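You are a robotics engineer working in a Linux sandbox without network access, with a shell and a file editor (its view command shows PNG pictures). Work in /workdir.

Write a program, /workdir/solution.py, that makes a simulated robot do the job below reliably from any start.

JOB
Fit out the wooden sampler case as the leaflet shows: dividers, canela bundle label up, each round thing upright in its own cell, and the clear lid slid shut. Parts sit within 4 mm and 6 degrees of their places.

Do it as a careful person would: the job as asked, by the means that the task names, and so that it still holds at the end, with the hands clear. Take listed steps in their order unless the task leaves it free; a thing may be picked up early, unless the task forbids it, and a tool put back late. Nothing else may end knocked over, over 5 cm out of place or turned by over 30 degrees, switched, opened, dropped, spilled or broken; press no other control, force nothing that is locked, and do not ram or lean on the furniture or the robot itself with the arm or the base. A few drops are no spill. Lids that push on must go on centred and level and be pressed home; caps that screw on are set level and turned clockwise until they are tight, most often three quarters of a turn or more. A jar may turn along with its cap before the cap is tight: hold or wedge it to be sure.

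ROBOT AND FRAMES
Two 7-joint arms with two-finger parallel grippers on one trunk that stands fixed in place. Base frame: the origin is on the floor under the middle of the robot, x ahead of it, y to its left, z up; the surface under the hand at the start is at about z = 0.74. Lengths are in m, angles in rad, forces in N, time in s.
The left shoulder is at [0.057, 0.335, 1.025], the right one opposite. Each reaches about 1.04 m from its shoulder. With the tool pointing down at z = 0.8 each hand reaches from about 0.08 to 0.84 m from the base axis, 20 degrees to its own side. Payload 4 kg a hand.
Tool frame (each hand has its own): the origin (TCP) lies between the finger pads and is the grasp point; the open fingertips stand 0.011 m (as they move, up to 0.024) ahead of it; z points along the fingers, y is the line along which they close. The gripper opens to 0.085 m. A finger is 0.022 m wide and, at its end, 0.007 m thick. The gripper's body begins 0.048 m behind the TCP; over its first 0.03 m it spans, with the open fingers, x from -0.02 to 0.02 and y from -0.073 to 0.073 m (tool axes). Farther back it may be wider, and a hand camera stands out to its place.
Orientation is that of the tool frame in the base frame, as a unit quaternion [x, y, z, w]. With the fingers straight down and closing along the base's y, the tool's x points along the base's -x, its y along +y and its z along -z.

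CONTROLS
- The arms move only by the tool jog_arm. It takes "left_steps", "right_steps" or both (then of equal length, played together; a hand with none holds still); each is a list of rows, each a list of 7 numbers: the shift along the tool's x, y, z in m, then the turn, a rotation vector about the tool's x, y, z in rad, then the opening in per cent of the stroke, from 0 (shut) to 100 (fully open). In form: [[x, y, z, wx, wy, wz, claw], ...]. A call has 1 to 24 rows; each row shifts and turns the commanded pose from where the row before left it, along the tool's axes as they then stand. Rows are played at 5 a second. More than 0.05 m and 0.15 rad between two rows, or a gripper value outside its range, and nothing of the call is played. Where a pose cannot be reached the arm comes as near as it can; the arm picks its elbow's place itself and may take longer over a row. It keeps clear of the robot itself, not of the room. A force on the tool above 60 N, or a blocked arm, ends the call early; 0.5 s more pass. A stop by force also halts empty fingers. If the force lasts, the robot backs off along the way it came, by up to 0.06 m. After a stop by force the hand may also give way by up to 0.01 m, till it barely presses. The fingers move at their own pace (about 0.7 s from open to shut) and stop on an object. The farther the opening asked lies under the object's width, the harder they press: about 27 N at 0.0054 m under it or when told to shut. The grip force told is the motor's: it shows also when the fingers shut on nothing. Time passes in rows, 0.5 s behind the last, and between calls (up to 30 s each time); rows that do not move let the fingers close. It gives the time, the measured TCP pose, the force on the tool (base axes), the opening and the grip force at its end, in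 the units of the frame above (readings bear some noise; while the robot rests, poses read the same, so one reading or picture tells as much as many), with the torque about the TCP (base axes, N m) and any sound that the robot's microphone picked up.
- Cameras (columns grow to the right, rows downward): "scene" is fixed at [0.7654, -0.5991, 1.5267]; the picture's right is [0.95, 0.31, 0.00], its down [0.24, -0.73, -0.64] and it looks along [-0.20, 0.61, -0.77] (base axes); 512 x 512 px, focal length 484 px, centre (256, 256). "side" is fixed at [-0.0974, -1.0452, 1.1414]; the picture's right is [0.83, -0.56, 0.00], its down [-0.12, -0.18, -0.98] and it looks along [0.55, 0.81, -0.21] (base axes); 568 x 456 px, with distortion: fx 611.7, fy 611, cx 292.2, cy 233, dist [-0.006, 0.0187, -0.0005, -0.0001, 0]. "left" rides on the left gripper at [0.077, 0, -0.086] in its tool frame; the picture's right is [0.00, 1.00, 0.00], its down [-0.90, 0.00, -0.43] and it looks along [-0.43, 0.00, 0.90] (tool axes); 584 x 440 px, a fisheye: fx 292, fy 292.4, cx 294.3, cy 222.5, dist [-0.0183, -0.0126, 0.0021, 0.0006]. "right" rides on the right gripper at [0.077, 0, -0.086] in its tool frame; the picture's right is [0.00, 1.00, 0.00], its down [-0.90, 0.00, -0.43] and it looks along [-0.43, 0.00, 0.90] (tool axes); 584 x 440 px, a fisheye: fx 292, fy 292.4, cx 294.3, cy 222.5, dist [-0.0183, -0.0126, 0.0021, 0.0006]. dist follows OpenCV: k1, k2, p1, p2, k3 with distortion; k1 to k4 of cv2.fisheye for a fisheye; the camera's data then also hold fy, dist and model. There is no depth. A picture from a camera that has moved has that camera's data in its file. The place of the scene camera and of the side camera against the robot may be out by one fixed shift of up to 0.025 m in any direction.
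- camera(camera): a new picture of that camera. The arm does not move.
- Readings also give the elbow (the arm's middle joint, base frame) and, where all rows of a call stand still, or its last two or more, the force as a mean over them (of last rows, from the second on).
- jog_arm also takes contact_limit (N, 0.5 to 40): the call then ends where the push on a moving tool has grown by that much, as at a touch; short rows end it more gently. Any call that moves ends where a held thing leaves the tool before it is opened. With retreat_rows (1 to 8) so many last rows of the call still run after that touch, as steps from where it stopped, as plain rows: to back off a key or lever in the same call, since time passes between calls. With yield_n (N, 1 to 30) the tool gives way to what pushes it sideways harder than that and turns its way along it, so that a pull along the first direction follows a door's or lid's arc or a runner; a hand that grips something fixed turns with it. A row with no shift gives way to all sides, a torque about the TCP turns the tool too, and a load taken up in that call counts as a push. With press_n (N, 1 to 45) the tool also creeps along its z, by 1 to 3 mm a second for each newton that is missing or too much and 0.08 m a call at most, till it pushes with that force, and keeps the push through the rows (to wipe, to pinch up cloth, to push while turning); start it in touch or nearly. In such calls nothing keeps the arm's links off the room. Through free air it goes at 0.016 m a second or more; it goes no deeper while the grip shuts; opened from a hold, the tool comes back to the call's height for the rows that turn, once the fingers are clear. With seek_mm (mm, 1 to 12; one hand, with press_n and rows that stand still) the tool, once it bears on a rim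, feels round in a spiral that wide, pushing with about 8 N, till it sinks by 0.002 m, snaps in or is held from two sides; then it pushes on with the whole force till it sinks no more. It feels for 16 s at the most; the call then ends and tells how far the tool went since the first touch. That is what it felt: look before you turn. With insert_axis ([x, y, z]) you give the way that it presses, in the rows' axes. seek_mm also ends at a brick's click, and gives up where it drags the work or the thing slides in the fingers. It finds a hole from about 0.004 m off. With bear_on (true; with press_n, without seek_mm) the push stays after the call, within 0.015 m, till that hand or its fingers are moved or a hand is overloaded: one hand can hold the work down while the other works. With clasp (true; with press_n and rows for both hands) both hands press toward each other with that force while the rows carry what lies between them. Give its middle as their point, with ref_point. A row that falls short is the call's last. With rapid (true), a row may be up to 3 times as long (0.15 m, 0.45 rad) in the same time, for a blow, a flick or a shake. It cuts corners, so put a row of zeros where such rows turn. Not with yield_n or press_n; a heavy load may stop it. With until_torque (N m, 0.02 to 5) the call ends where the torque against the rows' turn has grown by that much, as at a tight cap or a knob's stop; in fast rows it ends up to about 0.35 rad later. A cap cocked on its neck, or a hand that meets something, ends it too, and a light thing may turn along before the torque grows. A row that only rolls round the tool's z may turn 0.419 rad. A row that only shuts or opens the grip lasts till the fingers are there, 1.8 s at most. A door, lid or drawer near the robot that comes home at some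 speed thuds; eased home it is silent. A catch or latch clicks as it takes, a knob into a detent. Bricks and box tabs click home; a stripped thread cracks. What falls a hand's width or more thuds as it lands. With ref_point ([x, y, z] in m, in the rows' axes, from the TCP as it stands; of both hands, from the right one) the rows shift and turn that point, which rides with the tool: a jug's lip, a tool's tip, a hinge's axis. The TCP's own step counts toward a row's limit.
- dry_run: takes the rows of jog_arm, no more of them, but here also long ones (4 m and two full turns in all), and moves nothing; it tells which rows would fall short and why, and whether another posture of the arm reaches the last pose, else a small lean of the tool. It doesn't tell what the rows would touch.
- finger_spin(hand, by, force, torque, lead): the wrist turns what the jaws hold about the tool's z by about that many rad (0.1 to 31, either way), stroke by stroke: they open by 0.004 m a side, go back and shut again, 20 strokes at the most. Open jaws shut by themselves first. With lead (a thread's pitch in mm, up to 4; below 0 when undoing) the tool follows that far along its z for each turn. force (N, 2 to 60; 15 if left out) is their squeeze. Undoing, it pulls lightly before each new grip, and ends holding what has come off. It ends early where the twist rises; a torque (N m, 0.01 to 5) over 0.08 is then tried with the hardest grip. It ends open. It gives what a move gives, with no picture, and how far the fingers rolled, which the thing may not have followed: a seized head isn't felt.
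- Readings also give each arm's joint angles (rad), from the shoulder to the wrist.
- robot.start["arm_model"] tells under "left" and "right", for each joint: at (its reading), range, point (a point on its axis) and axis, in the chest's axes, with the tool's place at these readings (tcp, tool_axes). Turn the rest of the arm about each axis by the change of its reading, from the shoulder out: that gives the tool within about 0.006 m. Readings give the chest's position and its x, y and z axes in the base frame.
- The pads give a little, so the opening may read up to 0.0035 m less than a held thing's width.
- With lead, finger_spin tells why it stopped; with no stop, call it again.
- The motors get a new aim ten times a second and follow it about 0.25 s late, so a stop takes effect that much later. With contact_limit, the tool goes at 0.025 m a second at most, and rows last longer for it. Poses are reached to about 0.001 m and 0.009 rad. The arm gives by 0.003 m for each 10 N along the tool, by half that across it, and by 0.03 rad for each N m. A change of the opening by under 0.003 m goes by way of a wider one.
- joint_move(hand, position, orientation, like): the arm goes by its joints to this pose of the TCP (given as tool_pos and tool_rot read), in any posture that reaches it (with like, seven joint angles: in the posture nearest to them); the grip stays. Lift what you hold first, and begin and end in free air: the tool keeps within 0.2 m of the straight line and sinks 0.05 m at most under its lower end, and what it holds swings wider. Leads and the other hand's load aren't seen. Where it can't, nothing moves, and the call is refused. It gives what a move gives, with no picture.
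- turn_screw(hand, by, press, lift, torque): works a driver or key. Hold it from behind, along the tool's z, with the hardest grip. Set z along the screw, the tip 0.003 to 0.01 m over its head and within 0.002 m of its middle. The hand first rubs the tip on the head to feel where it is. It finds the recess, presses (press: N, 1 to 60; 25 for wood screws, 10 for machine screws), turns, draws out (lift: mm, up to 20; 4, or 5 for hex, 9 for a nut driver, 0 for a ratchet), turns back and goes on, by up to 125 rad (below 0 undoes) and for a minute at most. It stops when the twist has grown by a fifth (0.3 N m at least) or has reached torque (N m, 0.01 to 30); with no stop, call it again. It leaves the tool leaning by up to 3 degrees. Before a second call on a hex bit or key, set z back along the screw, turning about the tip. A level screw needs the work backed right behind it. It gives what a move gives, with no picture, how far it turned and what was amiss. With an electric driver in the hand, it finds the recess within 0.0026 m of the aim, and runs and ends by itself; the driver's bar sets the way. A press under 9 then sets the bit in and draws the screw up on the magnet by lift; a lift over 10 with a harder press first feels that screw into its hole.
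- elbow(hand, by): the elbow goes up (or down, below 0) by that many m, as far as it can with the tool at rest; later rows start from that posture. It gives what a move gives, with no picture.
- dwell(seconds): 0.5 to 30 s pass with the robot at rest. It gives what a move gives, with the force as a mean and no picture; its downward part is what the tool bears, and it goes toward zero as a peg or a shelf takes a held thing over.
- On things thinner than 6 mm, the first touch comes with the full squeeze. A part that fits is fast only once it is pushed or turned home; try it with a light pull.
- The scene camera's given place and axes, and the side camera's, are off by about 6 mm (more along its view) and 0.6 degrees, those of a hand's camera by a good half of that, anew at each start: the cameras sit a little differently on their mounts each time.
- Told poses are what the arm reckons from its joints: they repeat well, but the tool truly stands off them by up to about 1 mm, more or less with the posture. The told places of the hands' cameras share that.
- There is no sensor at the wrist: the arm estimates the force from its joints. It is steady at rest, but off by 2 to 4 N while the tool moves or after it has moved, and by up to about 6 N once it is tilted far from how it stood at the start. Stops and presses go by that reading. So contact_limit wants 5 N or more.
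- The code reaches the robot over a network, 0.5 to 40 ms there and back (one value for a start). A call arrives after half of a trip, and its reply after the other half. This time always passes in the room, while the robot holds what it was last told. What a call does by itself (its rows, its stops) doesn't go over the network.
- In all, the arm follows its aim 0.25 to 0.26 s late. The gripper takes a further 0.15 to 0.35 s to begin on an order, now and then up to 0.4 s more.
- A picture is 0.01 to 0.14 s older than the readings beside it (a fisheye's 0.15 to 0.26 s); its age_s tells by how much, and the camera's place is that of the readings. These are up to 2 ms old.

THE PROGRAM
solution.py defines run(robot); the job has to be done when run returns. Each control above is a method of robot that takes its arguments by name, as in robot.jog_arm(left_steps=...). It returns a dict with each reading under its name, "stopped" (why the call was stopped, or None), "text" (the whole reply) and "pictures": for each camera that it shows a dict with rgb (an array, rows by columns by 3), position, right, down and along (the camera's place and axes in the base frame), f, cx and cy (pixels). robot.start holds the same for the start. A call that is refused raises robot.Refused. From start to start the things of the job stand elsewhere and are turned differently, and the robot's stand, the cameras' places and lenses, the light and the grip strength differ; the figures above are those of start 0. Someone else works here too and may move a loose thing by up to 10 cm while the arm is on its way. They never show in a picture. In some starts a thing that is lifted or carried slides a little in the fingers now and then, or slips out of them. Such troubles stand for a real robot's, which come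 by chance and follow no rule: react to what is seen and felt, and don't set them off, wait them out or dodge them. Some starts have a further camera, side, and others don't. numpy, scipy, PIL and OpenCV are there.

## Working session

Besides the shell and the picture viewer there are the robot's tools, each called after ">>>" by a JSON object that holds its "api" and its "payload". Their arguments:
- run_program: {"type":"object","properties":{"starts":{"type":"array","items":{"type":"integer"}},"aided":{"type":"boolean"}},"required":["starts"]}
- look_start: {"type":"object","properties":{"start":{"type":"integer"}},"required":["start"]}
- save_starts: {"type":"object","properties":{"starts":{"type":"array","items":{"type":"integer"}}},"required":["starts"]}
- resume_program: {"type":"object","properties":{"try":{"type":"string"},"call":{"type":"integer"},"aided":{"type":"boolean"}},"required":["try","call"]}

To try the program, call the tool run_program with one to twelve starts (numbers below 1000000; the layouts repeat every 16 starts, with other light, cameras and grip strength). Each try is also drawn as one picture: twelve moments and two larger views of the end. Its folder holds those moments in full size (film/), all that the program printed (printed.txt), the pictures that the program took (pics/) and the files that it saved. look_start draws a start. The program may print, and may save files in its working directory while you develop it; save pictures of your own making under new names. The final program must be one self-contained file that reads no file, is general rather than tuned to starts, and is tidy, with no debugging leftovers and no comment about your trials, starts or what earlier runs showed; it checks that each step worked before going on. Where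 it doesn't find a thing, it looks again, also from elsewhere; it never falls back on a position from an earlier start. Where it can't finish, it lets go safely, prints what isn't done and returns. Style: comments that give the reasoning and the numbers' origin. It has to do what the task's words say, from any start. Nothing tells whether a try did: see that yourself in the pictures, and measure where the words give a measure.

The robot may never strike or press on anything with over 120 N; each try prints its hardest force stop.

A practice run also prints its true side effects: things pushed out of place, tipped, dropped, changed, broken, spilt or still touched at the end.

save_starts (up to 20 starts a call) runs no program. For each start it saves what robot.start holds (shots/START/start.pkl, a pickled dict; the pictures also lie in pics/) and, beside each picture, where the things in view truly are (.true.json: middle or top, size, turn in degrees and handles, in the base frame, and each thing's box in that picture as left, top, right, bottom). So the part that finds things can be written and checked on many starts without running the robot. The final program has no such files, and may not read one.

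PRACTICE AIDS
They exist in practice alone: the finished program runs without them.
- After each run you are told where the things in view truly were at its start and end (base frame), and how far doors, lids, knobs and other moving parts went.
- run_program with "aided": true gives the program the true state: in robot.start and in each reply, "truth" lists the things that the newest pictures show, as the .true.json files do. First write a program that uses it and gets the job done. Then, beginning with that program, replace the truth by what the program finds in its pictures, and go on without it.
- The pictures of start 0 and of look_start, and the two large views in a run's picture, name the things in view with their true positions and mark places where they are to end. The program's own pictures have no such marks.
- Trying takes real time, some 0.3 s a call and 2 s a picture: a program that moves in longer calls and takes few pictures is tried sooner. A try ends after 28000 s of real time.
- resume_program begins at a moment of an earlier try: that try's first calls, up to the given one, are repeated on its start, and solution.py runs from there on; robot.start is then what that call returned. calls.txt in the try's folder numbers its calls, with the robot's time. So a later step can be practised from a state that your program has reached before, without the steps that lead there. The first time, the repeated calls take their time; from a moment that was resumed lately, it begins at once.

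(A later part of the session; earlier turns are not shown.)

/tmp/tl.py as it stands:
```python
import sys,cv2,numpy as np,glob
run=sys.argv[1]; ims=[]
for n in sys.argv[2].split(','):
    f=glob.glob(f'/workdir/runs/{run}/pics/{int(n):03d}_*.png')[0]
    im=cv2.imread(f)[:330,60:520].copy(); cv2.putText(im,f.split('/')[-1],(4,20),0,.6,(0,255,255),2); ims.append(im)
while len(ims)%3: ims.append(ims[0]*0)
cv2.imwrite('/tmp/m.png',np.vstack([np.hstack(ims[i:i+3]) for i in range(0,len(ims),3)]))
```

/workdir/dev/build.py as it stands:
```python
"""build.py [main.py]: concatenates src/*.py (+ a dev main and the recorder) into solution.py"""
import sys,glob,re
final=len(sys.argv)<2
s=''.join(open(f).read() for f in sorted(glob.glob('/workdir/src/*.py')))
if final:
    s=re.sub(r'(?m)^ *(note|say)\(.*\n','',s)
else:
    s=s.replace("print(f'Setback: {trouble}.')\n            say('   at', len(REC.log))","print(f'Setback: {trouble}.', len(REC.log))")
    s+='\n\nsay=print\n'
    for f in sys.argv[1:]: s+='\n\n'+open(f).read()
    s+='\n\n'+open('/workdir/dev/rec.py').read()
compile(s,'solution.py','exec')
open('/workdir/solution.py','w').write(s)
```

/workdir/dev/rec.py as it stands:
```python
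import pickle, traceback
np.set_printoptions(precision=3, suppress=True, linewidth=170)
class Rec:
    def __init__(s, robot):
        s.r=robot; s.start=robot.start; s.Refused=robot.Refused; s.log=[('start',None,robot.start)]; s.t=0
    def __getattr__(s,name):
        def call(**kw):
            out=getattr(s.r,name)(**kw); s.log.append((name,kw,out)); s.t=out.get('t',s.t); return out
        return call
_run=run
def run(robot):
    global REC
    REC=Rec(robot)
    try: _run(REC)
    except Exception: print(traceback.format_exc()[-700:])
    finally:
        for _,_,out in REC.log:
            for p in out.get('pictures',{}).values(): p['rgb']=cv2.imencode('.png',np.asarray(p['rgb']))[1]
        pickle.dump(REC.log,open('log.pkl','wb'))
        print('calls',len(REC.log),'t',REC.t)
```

```bash
cd /workdir/src; cat c_arm.py
```

```text
# ---------------------------------------------------------------- the hand

STROKE = 85 * MM
EMPTY = 1.5 * MM                            # the thinnest part reads 4 mm, shut fingers read 0
STEP = np.repeat([1 * MM, 0.5 * DEG], 3)    # the arm follows its aim in steps of this size, in base axes


def fingertip(opening):
    """How far the tips stand ahead of the TCP: they swing on 57.5 mm links, 11 mm open to 24 mm shut."""
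    return np.sqrt((57.5 * MM) ** 2 - (37 * MM - (STROKE - opening) / 2) ** 2) - 33 * MM


@functools.lru_cache(None)
def finger_shape(opening_mm):
    """Pads, finger backs and linkage: sizes from the task and from side views of the gripper."""
    inner, tip = opening_mm / 2, fingertip(opening_mm * MM) / MM
    prisms = [box(-31, 31, -40, 40, -100, -66), box(-20, 20, -inner - 8, inner + 8, -70, -58)]
    for s in (-1, 1):
        prisms += [box(-11, 11, s * inner, s * (inner + 7.5), tip - 38, tip),
                   box(-7.5, 7.5, s * inner, s * (inner + 13.5), tip - 38, tip - 6.5),
                   box(-20, 20, s * inner, s * (inner + 16), -70, tip - 38),
                   box(-20, 20, s * (0.6 * inner + 1), s * (inner + 16), -70, tip - 50),
                   box(-15, 15, s * inner, s * max(inner + 32, 50), -95, tip - 44)]
    return Shape(prisms, step=5)


def fingers(opening):
    return finger_shape(int(round(np.clip(opening, 0, STROKE) / MM)))


# What lies behind the fingers: wrist, wrist joint, plug box, camera and camera bracket.
WRIST = Shape([drum(45, -265, -95, 12), drum(62, -350, -265, 12), box(-64, 0, -25, 25, -125, -82),
               box(0, 103, -24, 24, -135, -76), box(0, 92, -46, 46, -165, -135)], step=25)
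# The open pads as the camera sees them; two boxes stand in for their rounded tips.
OPEN_PADS = Shape([box(-half, half, s * 42.75, s * 49.6, -26, tip)
                   for s in (-1, 1) for half, tip in ((11, 7.5), (8, 10.8))], step=1.2,
                  trusted=lambda p: (p[:, 2] > 7.4) | ((np.abs(p[:, 1]) < 43) & (p[:, 2] > -22)))


def hand_pose(position, azimuth, tilt=0.0):
    """Fingers down, the camera on the side `azimuth`; a tilt above 0 leans the tips toward that side."""
    return pose(position, azimuth * UP) @ np.diag([1., -1., -1., 1.]) @ pose(turn=(0, tilt, 0))


def azimuth_of(T):
    """The camera's side once the tool is swung straight down by the shortest way."""
    return np.arctan2(T[1, 0] + T[0, 1], T[0, 0] - T[1, 1])


class Setback(Exception):
    """A step did not go as planned; the job looks again, first for what is lost, and tries anew."""

    def __init__(self, message, lost=None):
        super().__init__(message)
        if lost:
            lost.lost, lost.fitted = True, False


class Chain:
    """The arm's joints, from the model that the robot gives."""

    def __init__(self, start, side):
        model, chest = start['arm_model'][side], pose(start['chest position'])
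        chest[:3, :3] = np.transpose(start['chest axes'])
        self.zero = np.array(model['at'])
        self.low, self.high = np.transpose(model['range'])
        self.points = apply(chest, model['point'])
        self.axes = unit(np.array(model['axis']) @ chest[:3, :3].T)
        self.tool = pose(model['tcp'])
        self.tool[:3, :3] = np.transpose(model['tool_axes'])
        self.tool = chest @ self.tool

    def forward(self, joints):
        T, points, axes = np.eye(4), [], []
        for point, axis, angle in zip(self.points, self.axes, joints - self.zero):
            points.append(apply(T, point))
            axes.append(T[:3, :3] @ axis)
            step = pose(turn=axis * angle)
            step[:3, 3] = point - step[:3, :3] @ point
            T = T @ step
        return T @ self.tool, np.array(points), np.array(axes)

    def solve(self, goal, joints, free=np.ones(7)):
        """The least change of the joints that reaches the goal, as the robot does it; else None."""
        joints = np.array(joints, float)
        for _ in range(25):
            T, points, axes = self.forward(joints)
            error = np.r_[goal[:3, 3] - T[:3, 3], turn_of(goal @ inv(T))]
            if np.abs(error).max() < 3e-4:
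                return joints
            J = np.c_[np.cross(axes, T[:3, 3] - points), axes].T * free
            change = J.T @ np.linalg.solve(J @ J.T + 1e-4 * np.eye(6), error)
            joints += change * min(1, 0.4 / np.abs(change).max())
        return None

    def allows(self, joints, margin=0.08):
        # Near a straight elbow (joint 4) the arm turns clumsy, so that one keeps a wider margin.
        return (joints is not None and joints[3] > 0.3
                and np.all(joints > self.low + margin) and np.all(joints < self.high - margin))

    def upright(self, goal):
        """The posture for a goal with the elbow straight above the line from shoulder to hand."""
        reach = goal[:2, 3] - 0.3 * goal[:2, 2] - self.points[0, :2]
        heading = np.arctan2(reach[1], reach[0])
        guess = [heading, 0.6, 0, 1.3, 0, 1.25, wrap(azimuth_of(goal) - heading)]
        joints = self.solve(goal, guess, free=np.array([1, 1, 0, 1, 1, 1, 1]))
        return None if joints is None else wrap(joints)


def glide(start, goal, pace=1.0, long_way=False):
    """Poses for rows from start to goal that set off and arrive gently."""
    spin = wrap(azimuth_of(goal) - azimuth_of(start))
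    if long_way:
        spin -= 2 * np.pi * np.sign(spin)
    lean = turn_of(pose(turn=-spin * UP) @ goal @ inv(start))
    shift = goal[:3, 3] - start[:3, 3]
    # A row may take 0.05 m and 0.15 rad; the first and last two go at a third and two thirds.
    length = max(np.linalg.norm(shift) / 0.045, np.hypot(spin, np.linalg.norm(lean)) / 0.135) / pace
    count = int(np.ceil(length + min(2, 3 * length))) or 1
    speed = np.minimum(np.minimum(np.arange(1, count + 1), np.arange(count, 0, -1)), 3)
    poses = []
    for u in np.cumsum(speed) / speed.sum():
        T = pose(turn=u * spin * UP) @ pose(turn=u * lean) @ start
        T[:3, 3] = start[:3, 3] + u * shift
        poses.append(T)
    return poses


class Arm:
    """One arm with its hand, its camera and what it holds."""

    def __init__(self, robot, side, room):
        self.robot, self.side, self.room = robot, side, room
        self.chain = Chain(robot.start, side)
        self.shoulder = self.chain.points[0, :2]
        # Each arm waits beside its shoulder, out of the other's way; the left one has the wall next to it.
        self.berth = hand_pose((0.40, 0.38, 1.05) if side == 'left' else (0.36, -0.56, 1.05), 0)
        self.mount = np.zeros(6)        # how the camera sits off its told place
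        self.load = None
        self.width = 0.0                # of the load, between the pads
        self.grasp = np.eye(4)          # the load in the tool frame
        self.bias = np.eye(4)           # how far off its true pose the load appears to the camera
        self.missed = []                # goals that it could not get to
        self.read(robot.start)
        self.aim = self.tool            # the commanded pose, which rows go on from
        self.claw = STROKE

    @property
    def other(self):
        return self.room.arms[self.room.arms.index(self) - 1]

    def read(self, reply):
        def reading(name):
            return np.array(reply[f'{self.side}_{name}'], float)

        quaternion = unit(reading('tool_rot'))
        angle = 2 * np.arccos(np.clip(quaternion[3], -1, 1))
        self.tool = pose(reading('tool_pos'), unit(quaternion[:3]) * angle)
        self.joints, self.opening = reading('joint angles'), float(reading('opening'))
        if self.load:
            self.load.pose = self.tool @ self.grasp

    def play(self, poses, claw=None, rest=0, **options):
        """Send poses as rows, then `rest` still rows. Returns why the arm stopped early, or None."""
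        self.claw = self.claw if claw is None else float(np.clip(claw, 0, STROKE))
        poses = list(poses)
        poses += [poses[-1] if poses else self.aim] * rest
        for first in range(0, len(poses), 24):
            rows = []
            for T in poses[first:first + 24]:
                rows.append([*np.round(twist_of(inv(self.aim) @ T), 7).tolist(), 100 * self.claw / STROKE])
                self.aim = T
            reply = self.robot.jog_arm(**{f'{self.side}_steps': rows}, **options)
            self.read(reply)
            stop = reply['stopped']
            if stop:
                self.aim = self.tool
            if self.load and (self.opening < EMPTY or 'left the tool' in (stop or '')):
                part, self.load = self.load, None
                raise Setback(f'the {part.name} has slipped out', lost=part)
            if stop:
                return stop
        return None

    def run(self, poses, claw=None, rest=0, **options):
        stop = self.play(poses, claw, rest, **options)
        if stop:
            raise Setback(f'the {self.side} arm stopped: {stop}')

    def move(self, goal, claw=None, rest=0, pace=1.0):
        self.run(glide(self.aim, goal, pace), claw, rest)

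    def grip(self, claw):
        self.run([], claw, rest=1)

    def look(self):
        """A picture, placed by the arm's own reading, which all moves refer to as well."""
        picture = self.robot.camera(camera=self.side)['pictures'][self.side]
        return View(picture, self.tool, self.mount, fingers(self.opening + 1 * MM))

    def lack(self, goal):
        """Shift and turn, in base axes, from the measured pose to the goal."""
        return np.r_[goal[:3, 3] - self.tool[:3, 3], turn_of(goal @ inv(self.tool))]

    def onward(self, change):
        """The commanded pose, shifted and turned in base axes."""
        T = pose(turn=change[3:]) @ self.aim
        T[:3, 3] = self.aim[:3, 3] + change[:3]
        return T

    def settle(self, goal, pace=0.3):
        """Come as close to a goal as the arm's steps allow, going by the reading."""
        for _ in range(4):
            lack = self.lack(goal)
            lack[np.abs(lack) < 0.62 * STEP] = 0
            if not lack.any():
                break
            self.move(self.onward(lack), rest=2, pace=pace)

    def rise(self, height, pace=0.3, rest=0):
        self.move(lifted(self.aim, height), rest=rest, pace=pace)

    def press(self, shift, limit=7, pace=0.1):
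        """Shift slowly and end at a touch of so many N. Returns how far (m) the tool stayed short."""
        end = self.tool[:3, 3] + shift
        stop = self.play(glide(self.aim, pose(shift) @ self.aim, pace), rest=1, contact_limit=limit)
        return max((end - self.tool[:3, 3]) @ unit(shift), 0.1 * MM) if stop else 0.0

    def descend(self, goal, limit=7, pace=0.1):
        """Press straight down to the goal's height."""
        return self.press(self.lack(goal)[2] * UP, limit, pace)

    def strain(self, T):
        """What a pose asks of the arm: near 0 if easy, infinite if it can't be taken."""
        # The wrist joint is 0.31 m behind the TCP; the elbow lets it be 0.255 to 0.735 m from the shoulder.
        wrist = T[:3, 3] - 0.31 * T[:3, 2] - self.chain.points[1]
        reach = np.linalg.norm(wrist)
        twist = abs(wrap(azimuth_of(T) - np.arctan2(wrist[1], wrist[0])))
        if not 0.28 < reach < 0.722 or twist > 150 * DEG:
            return np.inf
        misses = sum(np.linalg.norm((T - goal)[:2, 3]) < 0.03 and np.abs((T - goal)[:3, :3]).max() < 0.15
                     for goal in self.missed)
        return 20 * max(0, reach - 0.66, 0.32 - reach) + 0.5 * reach + 0.05 * twist ** 2 + 4 * misses

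    def posture(self, T):
        """The joints for a pose, if they leave a good margin; `strain` alone can't judge a steep tilt."""
        joints = self.chain.upright(T)
        # On the way to a wrist that is straight or flipped (joints 5 and 6), the elbow swings far out.
        return joints if self.chain.allows(joints, margin=0.15) and abs(joints[4]) < 1.4 and joints[5] > 0.25 else None

    def points(self, T, opening):
        """Points on the hand and its load when the tool stands at T."""
        parts = [fingers(opening).skin, WRIST.skin]
        if self.load:
            parts.append(apply(self.grasp, self.load.shape.skin))
        return apply(T, np.concatenate(parts))

    def links(self, joints):
        """Points along forearm and wrist, for keeping the arms apart."""
        T, points, _ = self.chain.forward(joints)
        return np.r_[np.linspace(points[3], points[5], 6), np.linspace(points[5], T[:3, 3], 6),
                     [apply(T, (0.06, 0, -0.11))]]

    def passable(self, poses, opening):
        """Whether the joints can follow the poses and nothing stands in the way."""
        others, joints = self.other.links(self.other.joints), self.joints
        # The elbow is about 0.07 m thick, and the left one works close to the room's wall.
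        elbow_limit = max(self.room.area[3] - 0.085, self.links(joints)[0, 1] + 0.005)
        # An end that is close to something must not bar the way to or from it.
        ends = [self.room.clearance(self.points(T, opening), self.load) for T in [self.aim, *poses[-1:]]]
        margin = min(8 * MM, min(ends[0], max(ends[-1], 2 * MM)) - 1.5 * MM)
        for T in poses:
            joints = self.chain.solve(T, joints)
            if not self.chain.allows(joints, margin=0.02):
                return False
            links = self.links(joints)
            if np.linalg.norm(links[:, None] - others, axis=2).min() < 0.16 or links[0, 1] > elbow_limit:
                return False
            if self.room.clearance(self.points(T, opening), self.load) < margin:
                return False
        return True

    def above(self, T, height):
        """T, raised until all of hand and load are at least so high over the table."""
        lowest = self.points(T, 0)[:, 2].min()
        return lifted(T, max(0, TABLE + height - lowest))

    def route(self, goal, opening):
        """Poses for rows that lead to a goal over the top of things, or None. The case, the tallest, is 56 mm high."""
        start, end = self.above(self.aim, 0.075), self.above(goal, 0.075)
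        routes = [[start, end]]
        # Else turn the hand in one place, where there is room for the camera to swing.
        for hub in (end[:3, 3], start[:3, 3], (0.48, 0.5 * self.shoulder[1], max(start[2, 3], end[2, 3]))):
            routes.append([start, *(pose(hub - T[:3, 3]) @ T for T in (start, end)), end])
        for route, long_way in itertools.product(routes, (False, True)):
            poses = []
            for a, b in zip([self.aim] + route, route + [goal]):
                if not np.allclose(a, b, atol=1e-4):
                    poses += glide(a, b, long_way=long_way and abs(wrap(azimuth_of(a) - azimuth_of(b))) > 0.05)
            if self.passable(poses, opening):
                return poses
        return None

    def travel(self, goal, claw=None):
        """Go to a goal in free air."""
        opening = max(self.opening, self.claw if claw is None else claw)
        poses = self.route(goal, opening)
        if poses is None:
            self.straighten()
            poses = self.route(goal, opening)
        if poses is None:
            self.missed.append(goal)
            raise Setback(f'no free way for the {self.side} arm')
        self.run(poses, claw, rest=2)
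        if np.any(np.abs(self.lack(goal)) > 8 * STEP):
            self.aim = self.tool
            self.missed.append(goal)
            raise Setback(f'the {self.side} arm fell short')
        # After a stop the commanded pose is known only to a step; readings in free air mend that.
        self.aim = self.onward(-0.3 * self.lack(self.aim))

    def straighten(self):
        """Put the elbow back on top: rows let it drift, until it nears the wall or a joint's limit."""
        self.move(self.above(self.aim, 0.09))
        joints = self.chain.upright(self.aim)
        if self.chain.allows(joints) and np.abs(joints - self.joints).max() > 0.15:
            turn = turn_of(self.aim)
            angle = np.linalg.norm(turn)
            with contextlib.suppress(self.robot.Refused):
                self.read(self.robot.joint_move(
                    hand=self.side, position=self.aim[:3, 3].tolist(), like=joints.tolist(),
                    orientation=[*(unit(turn) * np.sin(angle / 2)).tolist(), float(np.cos(angle / 2))]))
```

```bash
cd /workdir; python3 /tmp/tl.py 036_start318 312,316,320,322,329,334,352,354,361
```

```text
(no output)
```

View /tmp/m.png

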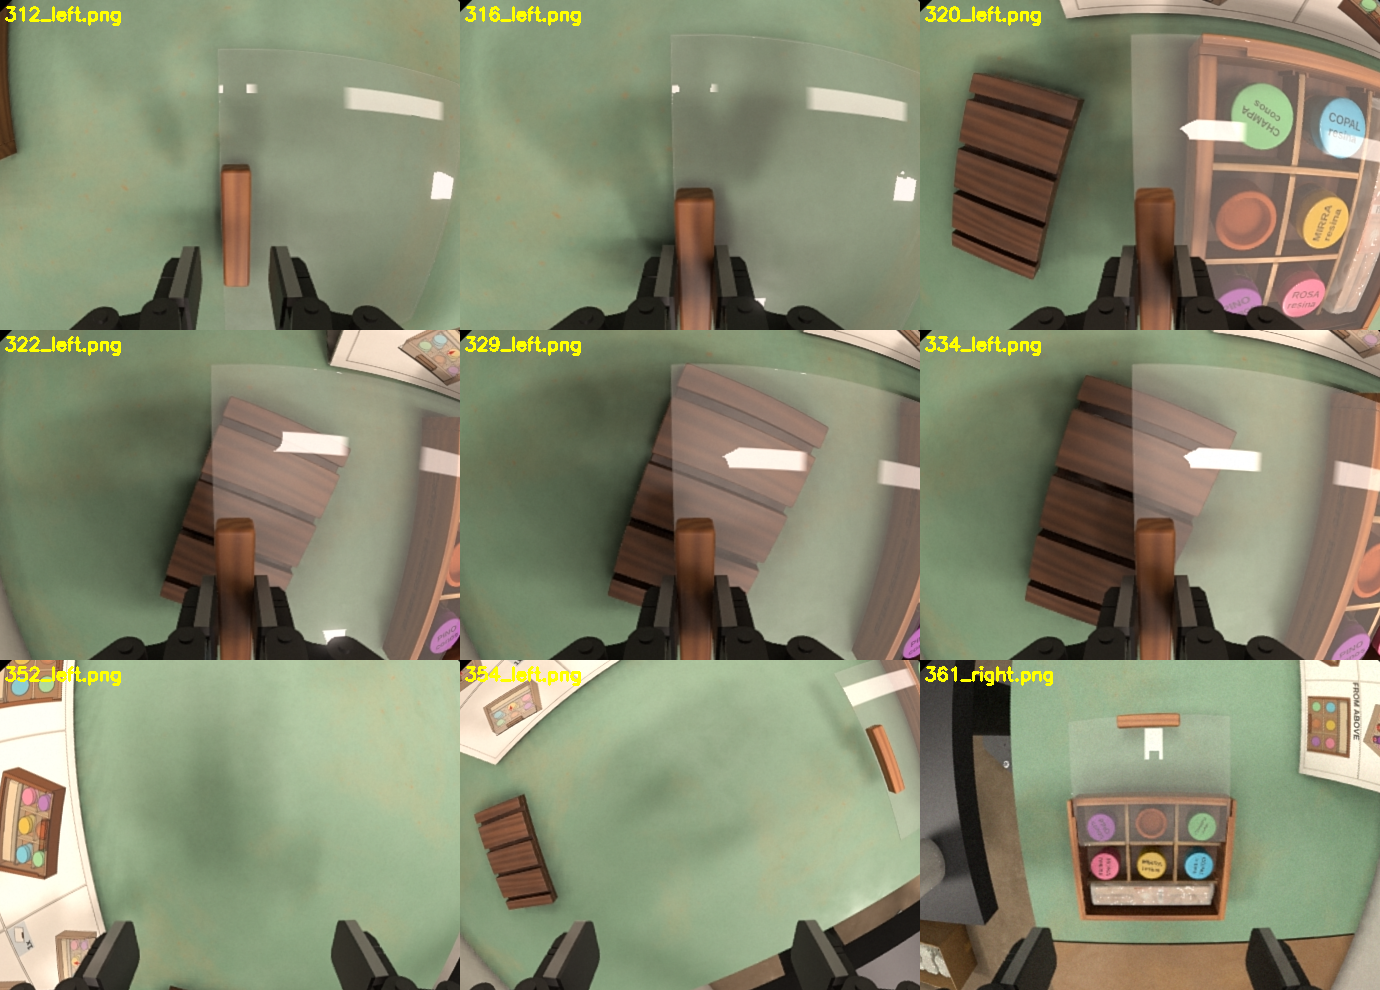

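```bash
cd /workdir/dev; cp ../solution.py /workdir/dev/final_036.py; python3 build.py notes.py; cat notes.py; cat calls.py | head -40
```

```text
NAMES={'case':'wooden sampler case','canela bundle':'canela bar bundle','copal tin':'copal resin tin','mirra tin':'mirra resin tin','rosa tin':'rosa resin tin','champa tub':'champa cone tub','pino tub':'pino cone tub','clay burner':'clay cone burner','lid':'clear sliding lid','left short divider':'short divider','right short divider':'short divider'}
NOTES=[]
_init=Job.__init__
def _keep(s,robot):
    global JOB
    JOB=s; _init(s,robot)
Job.__init__=_keep
def jot(line):
    NOTES.append(line); open('notes.txt','a').write(line+'\n')
def truth_now():
    tr=[x for x in REC.log if x[2].get('truth')]
    return tr[-1][2]['truth'] if tr else []
def note(what,thing,T,value):
    d=twist_of(inv(thing.pose)@T)*[1e3,1e3,1e3,1/DEG,1/DEG,1/DEG]
    line='%3d %-8s %-12s %.3f d[%s]'%(len(REC.log)-1,what,thing.name[:12],value,' '.join('%5.1f'%x for x in d))
    ts=[t for t in truth_now() if t['name']==NAMES.get(thing.name,thing.name)]
    if ts and what not in('bed','pushed','felt'):
        c=apply(T,thing.shape.middle); t=min(ts,key=lambda t:np.linalg.norm(t['centre']-c))
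        e=(c-t['centre'])@T[:3,:3]*1e3; line+=' err[%5.1f %5.1f %5.1f] yaw %4.0f tilt %s/%.0f'%(*e,wrap(yaw_of(T)/DEG-t['yaw'],90),t['tilt'],np.arccos(np.clip(T[2,2],-1,1))/DEG)
    jot(line)
    if what=='located': print(' ',line[:26],line[line.find('err'):] if ts else 'tilt %.0f'%(np.arccos(np.clip(T[2,2],-1,1))/DEG))
_sb=Setback.__init__
def _sbi(s,m,lost=None): jot('%3d SETBACK %s'%(len(REC.log)-1,m)); _sb(s,m,lost)
Setback.__init__=_sbi
_advance=Job.advance
def advance(s,part):
    _advance(s,part)
    if not part.fitted: return
    tr=truth_now()
    cs=[t for t in tr if t['name']==NAMES['case']]; ts=[t for t in tr if t['name']==NAMES.get(part.name,part.name)]
    if cs and ts:
        C=s.room.case.pose.copy(); C[:2,3]=cs[0]['centre'][:2]; want=apply(part.place,part.shape.middle)
        e,t=min(((apply(inv(C),t['centre'])-want,t) for t in ts),key=lambda x:np.linalg.norm(x[0]))
        line='    == %-12s off %s tilt %s t %.0f'%(part.name[:12],np.round(e*1e3,1),t['tilt'],REC.t)
        jot(line)
        if np.abs(e).max()>.003 or t['tilt']>3: print(line)
Job.advance=advance
"""calls.py RUN from to : readings of the moving arm"""
from logs import *
L=log(sys.argv[1]); a,b=map(int,sys.argv[2:4]); h='left'; name=sys.argv[4] if len(sys.argv)>4 else None
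for i in range(a,min(b+1,len(L))):
    n,kw,r=L[i]
    if n=='jog_arm': h='left' if 'left_steps' in kw else 'right'
    if n=='joint_move': h=kw['hand']
    if n=='camera':
        print(i,'camera',kw['camera'],[(t['centre'],t['yaw'],t['tilt']) for t in r.get('truth') or [] if name and name in t['name']]); continue
    T=pose(r[h+'_tool_pos'],Rot.from_quat(r[h+'_tool_rot']).as_rotvec()); rows=np.array(kw.get(h+'_steps',[[0]*7]))
    if name=='J': print(i,n[:3],h[0],len(rows),np.round((T[:3,3]-(0,0,TABLE))*1e3),'az%.0f'%(azimuth_of(T)/DEG),np.round(T[:2,2],2),np.round(r[h+'_joint angles'],2),np.round(r[h+'_elbow'],2),(r['stopped'] or '')[:60]); continue
    print(i,n[:3],h[0],len(rows),'t%.1f'%r['t'],np.round((T[:3,3]-(0,0,TABLE))*1e3,1),'az%.2f'%(azimuth_of(T)/DEG),np.round(T[:2,2]/DEG,2),'F',np.round(r[h+'_ft_force'],1),'w%.1f'%(r[h+'_opening']*1e3),'cmd',np.round(rows[:,:3].sum(0)*1e3,1),(r['stopped'] or '')[:70], r['text'][r['text'].find('sound'):][:60] if 'sound' in r['text'] else '')
```

>>> {"api": "run_program", "payload": {"starts": [318], "aided": true}}

```text
start 318: the program ran to its end; ended at 667 s after 395 calls; force stops 2, the hardest at 73 N; side effects: none; picture: runs/037_start318/film.png
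truly, at the start (base frame, m): wooden sampler case middle [0.564, 0.063, 0.768], turned -179.0 degrees; plain long divider middle [0.631, 0.255, 0.76], turned -111.0 degrees; slotted long divider middle [0.597, 0.268, 0.76], turned -111.0 degrees; short divider middle [0.564, 0.281, 0.76], turned -111.0 degrees; short divider middle [0.53, 0.293, 0.76], turned -111.0 degrees; copal resin tin middle [0.454, 0.208, 0.756], turned -129.0 degrees; mirra resin tin middle [0.415, 0.078, 0.756], turned 79.0 degrees; rosa resin tin middle [0.426, 0.296, 0.756], turned -50.0 degrees; champa cone tub middle [0.336, 0.357, 0.758], turned -167.0 degrees; clay cone burner middle [0.355, 0.12, 0.755], turned -179.0 degrees; pino cone tub middle [0.494, -0.079, 0.758], turned -130.0 degrees; canela bar bundle middle [0.585, -0.232, 0.757], turned 173.0 degrees; clear sliding lid middle [0.405, -0.236, 0.749], turned 179.0 degrees; divider holder middle [0.58, 0.274, 0.748], turned -111.0 degrees; leaflet middle [0.784, 0.013, 0.873], turned -90.0 degrees
truly, at the end (base frame, m): wooden sampler case middle [0.406, -0.3, 0.768], turned 154.0 degrees; plain long divider middle [0.389, -0.333, 0.758], turned 154.0 degrees; slotted long divider middle [0.414, -0.281, 0.758], turned 154.0 degrees; short divider middle [0.443, -0.295, 0.758], turned 64.0 degrees; short divider middle [0.386, -0.267, 0.758], turned 64.0 degrees; copal resin tin middle [0.462, -0.327, 0.762], turned -123.0 degrees; mirra resin tin middle [0.406, -0.301, 0.762], turned 26.0 degrees; rosa resin tin middle [0.348, -0.273, 0.762], turned -100.0 degrees; champa cone tub middle [0.489, -0.277, 0.764], turned 38.0 degrees; clay cone burner middle [0.429, -0.25, 0.761], turned 125.0 degrees; pino cone tub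 middle [0.374, -0.221, 0.764], turned -86.0 degrees; canela bar bundle middle [0.383, -0.348, 0.763], turned 64.0 degrees; clear sliding lid middle [0.446, -0.217, 0.795], turned 153.0 degrees; rosa bar bundle middle [0.413, -0.737, 0.753], turned -90.0 degrees; divider holder middle [0.58, 0.274, 0.748], turned -111.0 degrees; pino bar bundle middle [0.413, -0.803, 0.753], turned -90.0 degrees
case [[0.67, 0.99], [0.8, 0.96]]
Setback: the rosa tin has slipped out. 187
  195 located  rosa tin      err[  0.3  -0.1   0.5] yaw  -16 tilt 0/0
Setback: the lid has jammed. 295
Setback: the left arm fell short. 299
Setback: the left arm fell short. 302
Setback: the left arm stopped: stopped in row 8 (left hand): the force on the tool passed its limit at 73 N (the readings are from after the stop); the commanded pose is now the measured one. 305
Setback: the left arm fell short. 308
Setback: the left arm stopped: stopped in row 10 (left hand): the arm was blocked; the commanded pose is now the measured one. 311
Setback: the left arm fell short. 314
Setback: the left arm fell short. 317
Setback: the left arm stopped: stopped in row 12 (left hand): the force on the tool passed its limit at 60 N (the readings are from after the stop); the commanded pose is now the measured one. 320
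Setback: the case is not where it was. 333
Setback: the canela bundle is not in its place. 361
Setback: no hand can push the bundle. 361
Setback: no hand can push the bundle. 363
Setback: no hand can push the bundle. 365
Setback: no hand can push the bundle. 367
Setback: no hand can push the bundle. 369
Setback: no hand can push the bundle. 371
Setback: no hand can push the bundle. 373
Setback: no hand can push the bundle. 375
Setback: no hand can push the bundle. 377
Setback: no hand can push the bundle. 379
Setback: no hand can push the bundle. 381
Setback: no hand can push the bundle. 383
Setback: no hand can push the bundle. 385
Setback: no hand can push the bundle. 387
Setback: no hand can push the bundle. 389
Setback: no hand can push the bundle. 391
Setback: no hand can push the bundle. 393
Setback: no hand can push the bundle. 395
Not in place: canela bundle, lid.
calls 396 t 666.7
```

```bash
cd /workdir/dev; python3 calls.py 037_start318 276 306 lid | cut -c1-230; grep -n -A14 '^28[0-9] ' ../runs/037_start318/notes.txt | sed -n 1,30p; python3 calls.py 037_start318 280 300 case | grep camera
```

```text
276 jog l 8 t501.5 [ 406.3 -165.2   28.6] az-1.26 [-0.23  0.  ] F [1.5 0.1 1.6] w30.8 cmd [ 0.   0.  18.3]  
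277 jog l 1 t502.8 [ 406.3 -165.3   28.6] az-1.26 [-0.23  0.  ] F [0.7 0.9 1.6] w14.9 cmd [0. 0. 0.]  
278 camera left [([0.405, -0.236, 0.749], 179.0, 0)]
279 jog l 4 t504.2 [ 406.  -164.7   49.3] az-1.26 [-0.23  0.12] F [ 1.   0.1 -3.5] w14.9 cmd [ -0.   0. -20.]  
280 jog l 17 t508.2 [560.  168.6 104.5] az1.15 [-0.12  0.23] F [ 1.8 -0.6 -2.1] w14.9 cmd [ 152.4 -334.2  -55.2]  
281 camera left [([0.561, 0.098, 0.825], -179.0, 0)]
282 jog l 3 t509.5 [560.2 167.9 103.3] az1.15 [-0.12  0.23] F [ 0.9  0.3 -2. ] w14.9 cmd [-0.   0.7  0.9]  
283 jog l 10 t512.0 [560.6 285.3  99.8] az1.49 [4.01 0.05] F [ 2.   0.9 -1.4] w14.9 cmd [   3.2 -117.1    3.9]  
284 camera left [([0.564, 0.214, 0.82], -179.0, 4)]
285 jog l 7 t514.0 [560.1 285.2  85.3] az1.49 [3.89 0.05] F [3.3 1.1 1.8] w14.9 cmd [-1.   0.  14.5]  
286 jog l 6 t515.7 [552.  284.1  85.4] az1.49 [4.12 0.05] F [ 5.1  0.9 -0.8] w14.9 cmd [-8.9  0.4 -0.6]  
287 jog l 3 t516.8 [551.1 284.   84.9] az1.49 [4.12 0.05] F [ 4.4  0.9 -0.2] w14.9 cmd [-0.9 -0.  -0.1]  
288 jog l 9 t519.1 [552.9 285.2  76.8] az1.26 [-0.  0.] F [ 5.5 -0.4 -1. ] w14.9 cmd [ 2.  -0.6  8.4]  
289 camera left [([0.555, 0.214, 0.797], -179.0, 0)]
290 jog l 6 t520.9 [557.1 284.6  74.4] az0.57 [-0.23 -0.12] F [-2.   1.6 -1.1] w14.9 cmd [4.5 0.1 2.2]  
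291 jog l 5 t522.4 [556.9 286.   74.4] az1.49 [-0.23 -0.  ] F [ 0.9 -0.1 -1.9] w14.9 cmd [ 0.  -0.7  0. ]  
292 jog l 3 t523.5 [557.1 285.2  74.3] az1.49 [-0.23 -0.12] F [ 1.7  1.9 -2.1] w14.9 cmd [-0.   0.7 -0. ]  
293 jog l 10 t526.0 [558.3 255.   74.6] az1.49 [-0.23 -0.  ] F [ 2.   1.6 -1.5] w14.9 cmd [-0.2 30.  -0. ]  
294 camera left [([0.56, 0.184, 0.795], -179.0, 0)]
295 jog l 6 t527.9 [558.3 255.7  94.6] az1.60 [-0.24  0.46] F [ 1.8 -0.8 -6. ] w15.6 cmd [ -0.   -0.  -19.8]  
296 jog l 3 t529.0 [558.5 255.7 119.4] az1.60 [-0.23  0.11] F [ 2.1 -1.5 -7.4] w16.4 cmd [ -0.1  -0.  -25. ]  
297 joi l 1 t530.5 [559.1 254.8 118.7] az1.60 [-0.34 -0.  ] F [ 1.6  2.2 -5.6] w16.8 cmd [0. 0. 0.]  
298 jog l 17 t536.5 [ 526.3 -141.2   75.3] az1.26 [ 0.25 -1.6 ] F [-3.6  7.2 25.3] w15.2 cmd [-46.1 393.1  65.2]  
299 jog l 6 t538.3 [ 525.1 -141.3   76.2] az1.72 [ 0.35 -0.68] F [ 2.7 -1.6  3.7] w14.9 cmd [  0.1   0.5 -18.8]  
300 jog l 3 t540.1 [ 524.5 -140.8   97.1] az1.60 [-0.12  0.11] F [ 0.   0.9 -7.5] w15.6 cmd [  0.1   0.7 -25. ]  
301 jog l 10 t542.8 [ 477.2 -143.2   69.8] az1.49 [ 0.7  -1.25] F [-1.9 11.8 48.2] w15.6 cmd [-52.4  -3.2  65.4]  
302 jog l 6 t544.5 [ 476.7 -144.4   71.2] az1.83 [ 0.58 -0.33] F [ 6.9 -1.1 12.3] w15.6 cmd [  0.3   0.6 -25.1]  
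303 jog l 3 t545.6 [ 471.7 -140.5   80.7] az1.72 [-0.25  1.6 ] F [ 0.6  1.6 -6.6] w14.9 cmd [  0.3   0.6 -25. ]  
304 jog l 9 t547.8 [ 450.1 -163.7   73. ] az1.83 [-0.44 -1.38] F [-1.1  1.8  3.4] w14.9 cmd [-29.2  20.3  66.4] stopped in row 8 (left hand): the force on the tool passed its limit a 
305 jog l 6 t549.5 [ 450.2 -163.5   88.9] az1.83 [-0.57 -0.12] F [ 1.2  0.8 -9.4] w15.6 cmd [ -0.2   0.5 -21.6]  
306 jog l 3 t550.6 [ 450.1 -163.8  116.2] az1.83 [-0.33 -0.58] F [ 2.  -1.  -8.8] w17.2 cmd [ -0.2   0.6 -25. ]  
124:281 watch    case         0.800 d[ -0.2   0.3   0.0   0.0   0.0   0.2] err[ -0.3   0.8   0.0] yaw    0 tilt 0/0
125:281 load0.96 lid          0.974 d[  0.2   0.0  -0.4   0.0   0.0  -0.0] err[ -0.3   0.8  -0.5] yaw    0 tilt 0/0
126:284 load0.88 lid          0.893 d[  0.0  -0.0  -0.3   0.0  -0.0   0.0] err[  0.0   0.2   0.3] yaw    0 tilt 4/4
127:289 load0.90 lid          0.910 d[  0.0  -0.0  -0.3   0.0   0.0  -0.0] err[  0.4   0.3   0.2] yaw    0 tilt 0/0
128-294 pushed   lid          0.000 d[  0.0   0.0   0.0   0.0   0.0   0.0]
129-294 load0.94 lid          0.945 d[ -0.0  -0.0  -0.1   0.0   0.0  -0.0] err[ -0.2   0.5   0.1] yaw    0 tilt 0/0
130-294 watch    case         0.789 d[  3.7  43.1   0.0   0.0   0.0  -0.8] err[  2.8  43.9   0.0] yaw   -1 tilt 0/0
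131-294 SETBACK the lid has jammed
132-298 SETBACK the left arm fell short
133-301 SETBACK the left arm fell short
134-304 SETBACK the left arm stopped: stopped in row 8 (left hand): the force on the tool passed its limit at 73 N (the readings are from after the stop); the commanded pose is now the measured one
135-307 SETBACK the left arm fell short
136-310 SETBACK the left arm stopped: stopped in row 10 (left hand): the arm was blocked; the commanded pose is now the measured one
137-313 SETBACK the left arm fell short
138-316 SETBACK the left arm fell short
139-319 SETBACK the left arm stopped: stopped in row 12 (left hand): the force on the tool passed its limit at 60 N (the readings are from after the stop); the commanded pose is now the measured one
140-332 watch    case         0.260 d[ -4.5  -4.6   0.0   0.0   0.0  -0.7] err[-156.7 -325.4   0.0] yaw   26 tilt 0/0
141-332 SETBACK the case is not where it was
281 camera left [([0.562, 0.064, 0.768], -179.0, 0)]
284 camera left [([0.562, 0.064, 0.768], -179.0, 0)]
289 camera left [([0.56, 0.064, 0.768], -178.0, 0)]
294 camera left [([0.562, 0.064, 0.768], -179.0, 0)]
```

```bash
cd /workdir/src; sed -n 1,200p d_things.py
```

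```text
# ---------------------------------------------------------------- the kit
# Sizes (mm) were measured on the parts. The case's frame is that of the leaflet's view from above:
# x to the right, y to the back, z up from the table. The lid comes in over the low front wall.

REACHABLE = (0.15, 1.25, -0.75, 0.8)        # x0, x1, y0, y1: more than the arms can reach
FLOOR, RIB_TOP, LEDGE, RIM = 6 * MM, 27 * MM, 46 * MM, 56 * MM
LID_TRAVEL = 146 * MM                       # from the nose on the ledge, 8 mm short of the lips, to shut


def case_shape():
    prisms = [box(-102, 102, -84, 84, 0, 6), box(-102, 102, 75, 84, 0, 56), box(-102, 102, -84, -75, 0, 46)]
    for s in (-1, 1):       # side wall up to the ledge, the groove's outer cheek, the lip over the groove
        prisms += [box(s * 93, s * 102, -84, 84, 0, 46), box(s * 97.5, s * 102, -84, 84, 0, 56),
                   box(s * 93, s * 102, -63, 84, 50, 56)]
    # Of its inner edges only those of the rim stand out; the groove's and the floor's lie in shade.
    return Shape(prisms, bevel=0.3, trusted=lambda p: (np.abs(p[:, :2]) > (101, 83)).any(1) | (p[:, 2] > 55)
                 | ((p[:, 2] > 45) & (p[:, 1] < -74)))


CASE = case_shape()


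def calibrate(groups, arms):
    """Find how each hand camera really sits, from the open pads and from the case.

    The pads tie the camera to the tool, the case's level rim of known size fixes its lean.
    `groups` are [views, pose]: views between which the case did not move; the poses are mended too.
    """
    def settle(x):
        for arm, mount in zip(arms, x[:12].reshape(2, 6)):
            arm.mount[:] = mount
        return [T @ flat(*step, z=0) for (_, T), step in zip(groups, x[12:].reshape(-1, 3))]

    def misfits(x):
        poses = settle(x)
        # The task puts the cameras about 3.5 mm and 0.35 degrees off.
        return np.concatenate([(o.shift(o.view.tool if k is None else poses[k]) - offset) * weight
                               for o, k, offset, weight in edges]
                              + [x[:12] / np.tile(np.repeat([3 * MM, 0.3 * DEG], 3), 2)])

    x = np.r_[arms[0].mount, arms[1].mount, np.zeros(3 * len(groups))]
    for within in (10, 6, 4, 2.5, 1.5, 1.0)[2 * x.any():]:
        edges = []
        for k, T in enumerate(settle(x)):
            for view in groups[k][0]:
                for o, key in ((Outline(view, CASE, T, [view.hand], 2 * within + 2, WOOD), k),
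                               (Outline(view, OPEN_PADS, view.tool, (), 2 * within + 2, BLACK), None)):
                    if o.count:
                        offset, weight = o.found(within)
                        edges.append((o, key, offset, weight * o.outer))
        x = least_squares(misfits, x, loss='cauchy', f_scale=within / 2, x_scale=MM, max_nfev=6).x
    for group, T in zip(groups, settle(x)):
        group[1] = T


class Hold:
    """How a part is held (mm): its width between the pads, how far the tips reach below its top,
    how far its middle lies toward the camera, and how far off its place it is let go."""

    def __init__(self, width, depth, ahead=0, release=(0, 0, 0)):
        self.width, self.depth, self.ahead = width * MM, depth * MM, ahead * MM
        self.release = pose(np.array(release) * MM)


class Sign:
    """Points on a part (mm) with their normals that tell which way up it lies: the pictures show
    edges there, or else a colour that isn't the part's, to a degree above `least`. Where the
    repeating `pattern` is -1, a point should look plain."""

    def __init__(self, points, normals, edges, least, pattern=1):
        self.points, self.normals, self.edges, self.least = np.array(points) * MM, np.array(normals), edges, least
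        self.pattern = np.resize(pattern, len(points))

    def evidence(self, views, T, colour, covers):
        """Above 0 if the sign is seen where a part at T has it, below 0 if it's missing, 0 if hidden."""
        points, normals = apply(T, self.points), self.normals @ T[:3, :3].T
        total = weight = 0
        for view in views:
            pixels, sight = view.project(points), unit(view.eye - points)
            w = (np.clip(np.sum(sight * normals, 1) - 0.2, 0, 1) ** 2 * view.holds(pixels)
                 * ~hidden(view.eye, points + 3 * MM * sight, [view.hand, *covers], 0))
            image = view.grain[..., 0] if self.edges else 1 - view.owned(colour)
            total, weight = total + np.mean(w * (self.pattern * sample(image, pixels) - self.least)), weight + w.mean()
        return total / (weight + 0.03)


def rings(radii, z):
    return [(*point, z) for radius in radii for point in drum(radius, 0, 0, 16)[0]]


class Thing:
    """Something in the room: `face` is the level patch it is searched by, `look` the edges it is
    fitted by while it stands, `body` the prism it is traced and pinched by once it has fallen."""

    def __init__(self, name, shape, colour=None, face=None, look=None, place=None, period=np.pi,
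                 hold=None, body=None, sign=None):
        self.name, self.shape, self.colour, self.hold, self.sign = name, shape, colour, hold, sign
        self.face = face and Shape([face])
        self.look = look or shape
        self.body = body and Shape([body], step=8, least=1 + bool(period), limbs=True)
        self.place = place and pose((place[0] * MM, place[1] * MM, place[2] * MM), place[3] * DEG * UP)
        self.period = period        # the turn after which it looks the same; 0 for round things
        self.pose = None
        self.lost = False           # if so, its pose only tells where to begin looking
        self.searches = 0           # for it, since a hand last had it
        self.missed_at = None       # its pose before the first of them
        self.fitted = False         # it has been seen in its place in the case

    @property
    def height(self):
        return self.shape.skin[:, 2].max()

    @property
    def centre(self):
        return apply(self.pose, (self.body or self.shape).middle)

    @property
    def upright(self):
        return self.pose[2, 2] > np.cos(1 * DEG)

    def top(self, offset=0):
        """The point of its surface above its middle, or above a point at an offset from there."""
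        inner = self.body.middle + offset
        return apply(self.pose, inner) + self.body.depth(inner, self.pose[2, :3]) * UP

    def distance(self, T):
        """How far any of its points would have to move for it to stand at T."""
        return np.linalg.norm(apply(T, self.shape.skin) - apply(self.pose, self.shape.skin), axis=1).max()

    def turns(self):
        """The turns about its own axis that change nothing."""
        return [pose(turn=a * UP) for a in np.arange(0, 6.28, self.period or 7.5 * DEG)]

    def grips(self, tilt):
        """The tool in the thing's frame; a tilted pad's lower corner keeps to the hold's depth."""
        tips = (-self.hold.ahead, 0, self.height - self.hold.depth + 11 * MM * abs(np.sin(tilt)))
        grip = hand_pose(tips, 0, tilt) @ pose((0, 0, -fingertip(self.hold.width)))
        return [grip, pose(turn=np.pi * UP) @ grip] if self.period > np.pi else [grip]

    def slack(self, shift, turn):
        """The freedoms of a thing that stands on a level surface."""
        return freedoms(x=shift, y=shift, yaw=turn) if self.period else freedoms(x=shift, y=shift)


def divider(name, length, place, notches=(), ahead=0, drop=0):
    """`notches` are the middles (x, z) of its half laps, which are 6 mm wide and 12 mm deep."""
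    board = box(-length / 2, length / 2, -2, 2, 0, 24)
    points = [(x + a, y, z + b) for x, z in notches for a in (-2, 0, 2) for b in (-3, 0, 3) for y in (-2, 2)]
    sign = Sign(points, [(0, y / 2, 0) for _, y, _ in points], edges=True, least=0.5) if notches else None
    # The holder leaves the top 15 mm free for the fingers.
    return Thing(name, Shape([board], bevel=0.3, step=3, least=6), ((0.51, -0.29, -0.45), (0.06, 0.06, 0.5), 0.5),
                 place=place, hold=Hold(4, 13.5, ahead, (0, 0, drop)), body=board, sign=sign)


def pot(name, diameter, height, tint, cell, spread=(0.13, 0.13, 0.45), gloss=0.55, hollow=False):
    prism, depth = drum(diameter / 2, 0, height), 15
    rim = Shape([prism], bevel=0.8, step=2.5, trusted=lambda points: points[:, 2] > 1)
    # The burner has a hollow top; tins and tubs have a bottom of bare metal or card.
    sign = Sign(rings((11, 13), height), UP, True, 0.24) if hollow else Sign(rings((8, 14), 0), -UP, False, 0.45)
    # The cells leave no room for the fingers: the tips stop 1.5 mm above the dividers (30 mm),
    # and the pot slides down the rest of the way between the pads.
    return Thing(name, Shape([prism], step=6), (tint, spread, gloss), prism, rim, (*cell, 6, 0), period=0,
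                 hold=Hold(diameter, depth, release=(0, 0, 31.5 + depth - height - 6)),
                 body=drum(diameter / 2 - 0.3, 0, height, 24), sign=sign)


class Room:
    """What is known of the table and the things on it."""

    def __init__(self):
        self.arms = []
        self.area = np.array(REACHABLE)     # narrowed to the mat once that is seen
        self.walls = Thing('walls', None)
        self.case = Thing('case', CASE, WOOD, box(-102, 102, -84, 84, 0, 50), period=2 * np.pi)
        # The leaflet leans away on a stand; a wedge holds both.
        wedge = Shape([([(-3, 0), (196, 0), (196, 270)], -213, 213)], step=20, axes=np.roll(np.eye(3), 1, 1))
        self.leaflet = Thing('leaflet', wedge, face=box(-210, 210, 0, 50, 0, 1))
        block = box(-40, 40, -70, 70, 0, 17)
        # Its four slots are 36 mm apart and 9 mm deep.
        comb = Shape([box(-40, 40, -70, 70, 0, 8)] + [box(-40, 40, max(y - 15, -70), min(y + 15, 70), 0, 17)
                                                      for y in range(-72, 73, 36)])
        self.holder = Thing('divider holder', comb, ((0.48, -0.02, -0.8), (0.12, 0.12, 0.45), 0), block)
        bar = box(-87.5, 87.5, -14.5, 14.5, 0, 34)
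        # The wrap is folded to a ridge across each end.
        wrapped = Shape([([(-87.5, 17), (-85, 0), (85, 0), (87.5, 17), (85, 34), (-85, 34)], -14.5, 14.5)],
                        bevel=3, axes=np.array([(1., 0, 0), (0, 0, 1), (0, -1, 0)]), limbs=True)
        # Opposite the label, two bare bars show through the wrap, which is pale between them.
        stripes = Sign([(x, y, 0) for x in range(-70, 71, 10) for y in (-10.5, -4, 4, 10.5)],
                       -UP, False, 0.2, (1, -1, -1, 1))
        self.bundle = Thing('canela bundle', Shape([bar]), ((0.29, 0.09, 0), (0.09, 0.07, 0.35), 0), bar, wrapped,
                            place=(0, 58, 6, 0), hold=Hold(29, 21, release=(0, -15, 0.5)), body=bar, sign=stripes)
        # In the order of the leaflet, which is also that of their slots in the holder.
        self.dividers = [divider('plain long divider', 185, (0, 37.2, 6, 0), drop=24.5),
                         divider('slotted long divider', 185, (0, -20.4, 6, 0), [(-31.6, 18), (31.6, 18)]),
                         divider('left short divider', 109, (-31.6, -20, 6, 90), [(0, 6)], ahead=18),
                         divider('right short divider', 109, (31.6, -20, 6, 90), [(0, 6)], ahead=18)]
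        self.pots = [pot('copal tin', 38, 33, (-0.54, 0.34, 0.1), (-63.3, 8.5)),
                     pot('mirra tin', 38, 33, (0.38, -1.05, 0.1), (0, 8.5), spread=(0.11, 0.25, 0.45), gloss=0.65),
```

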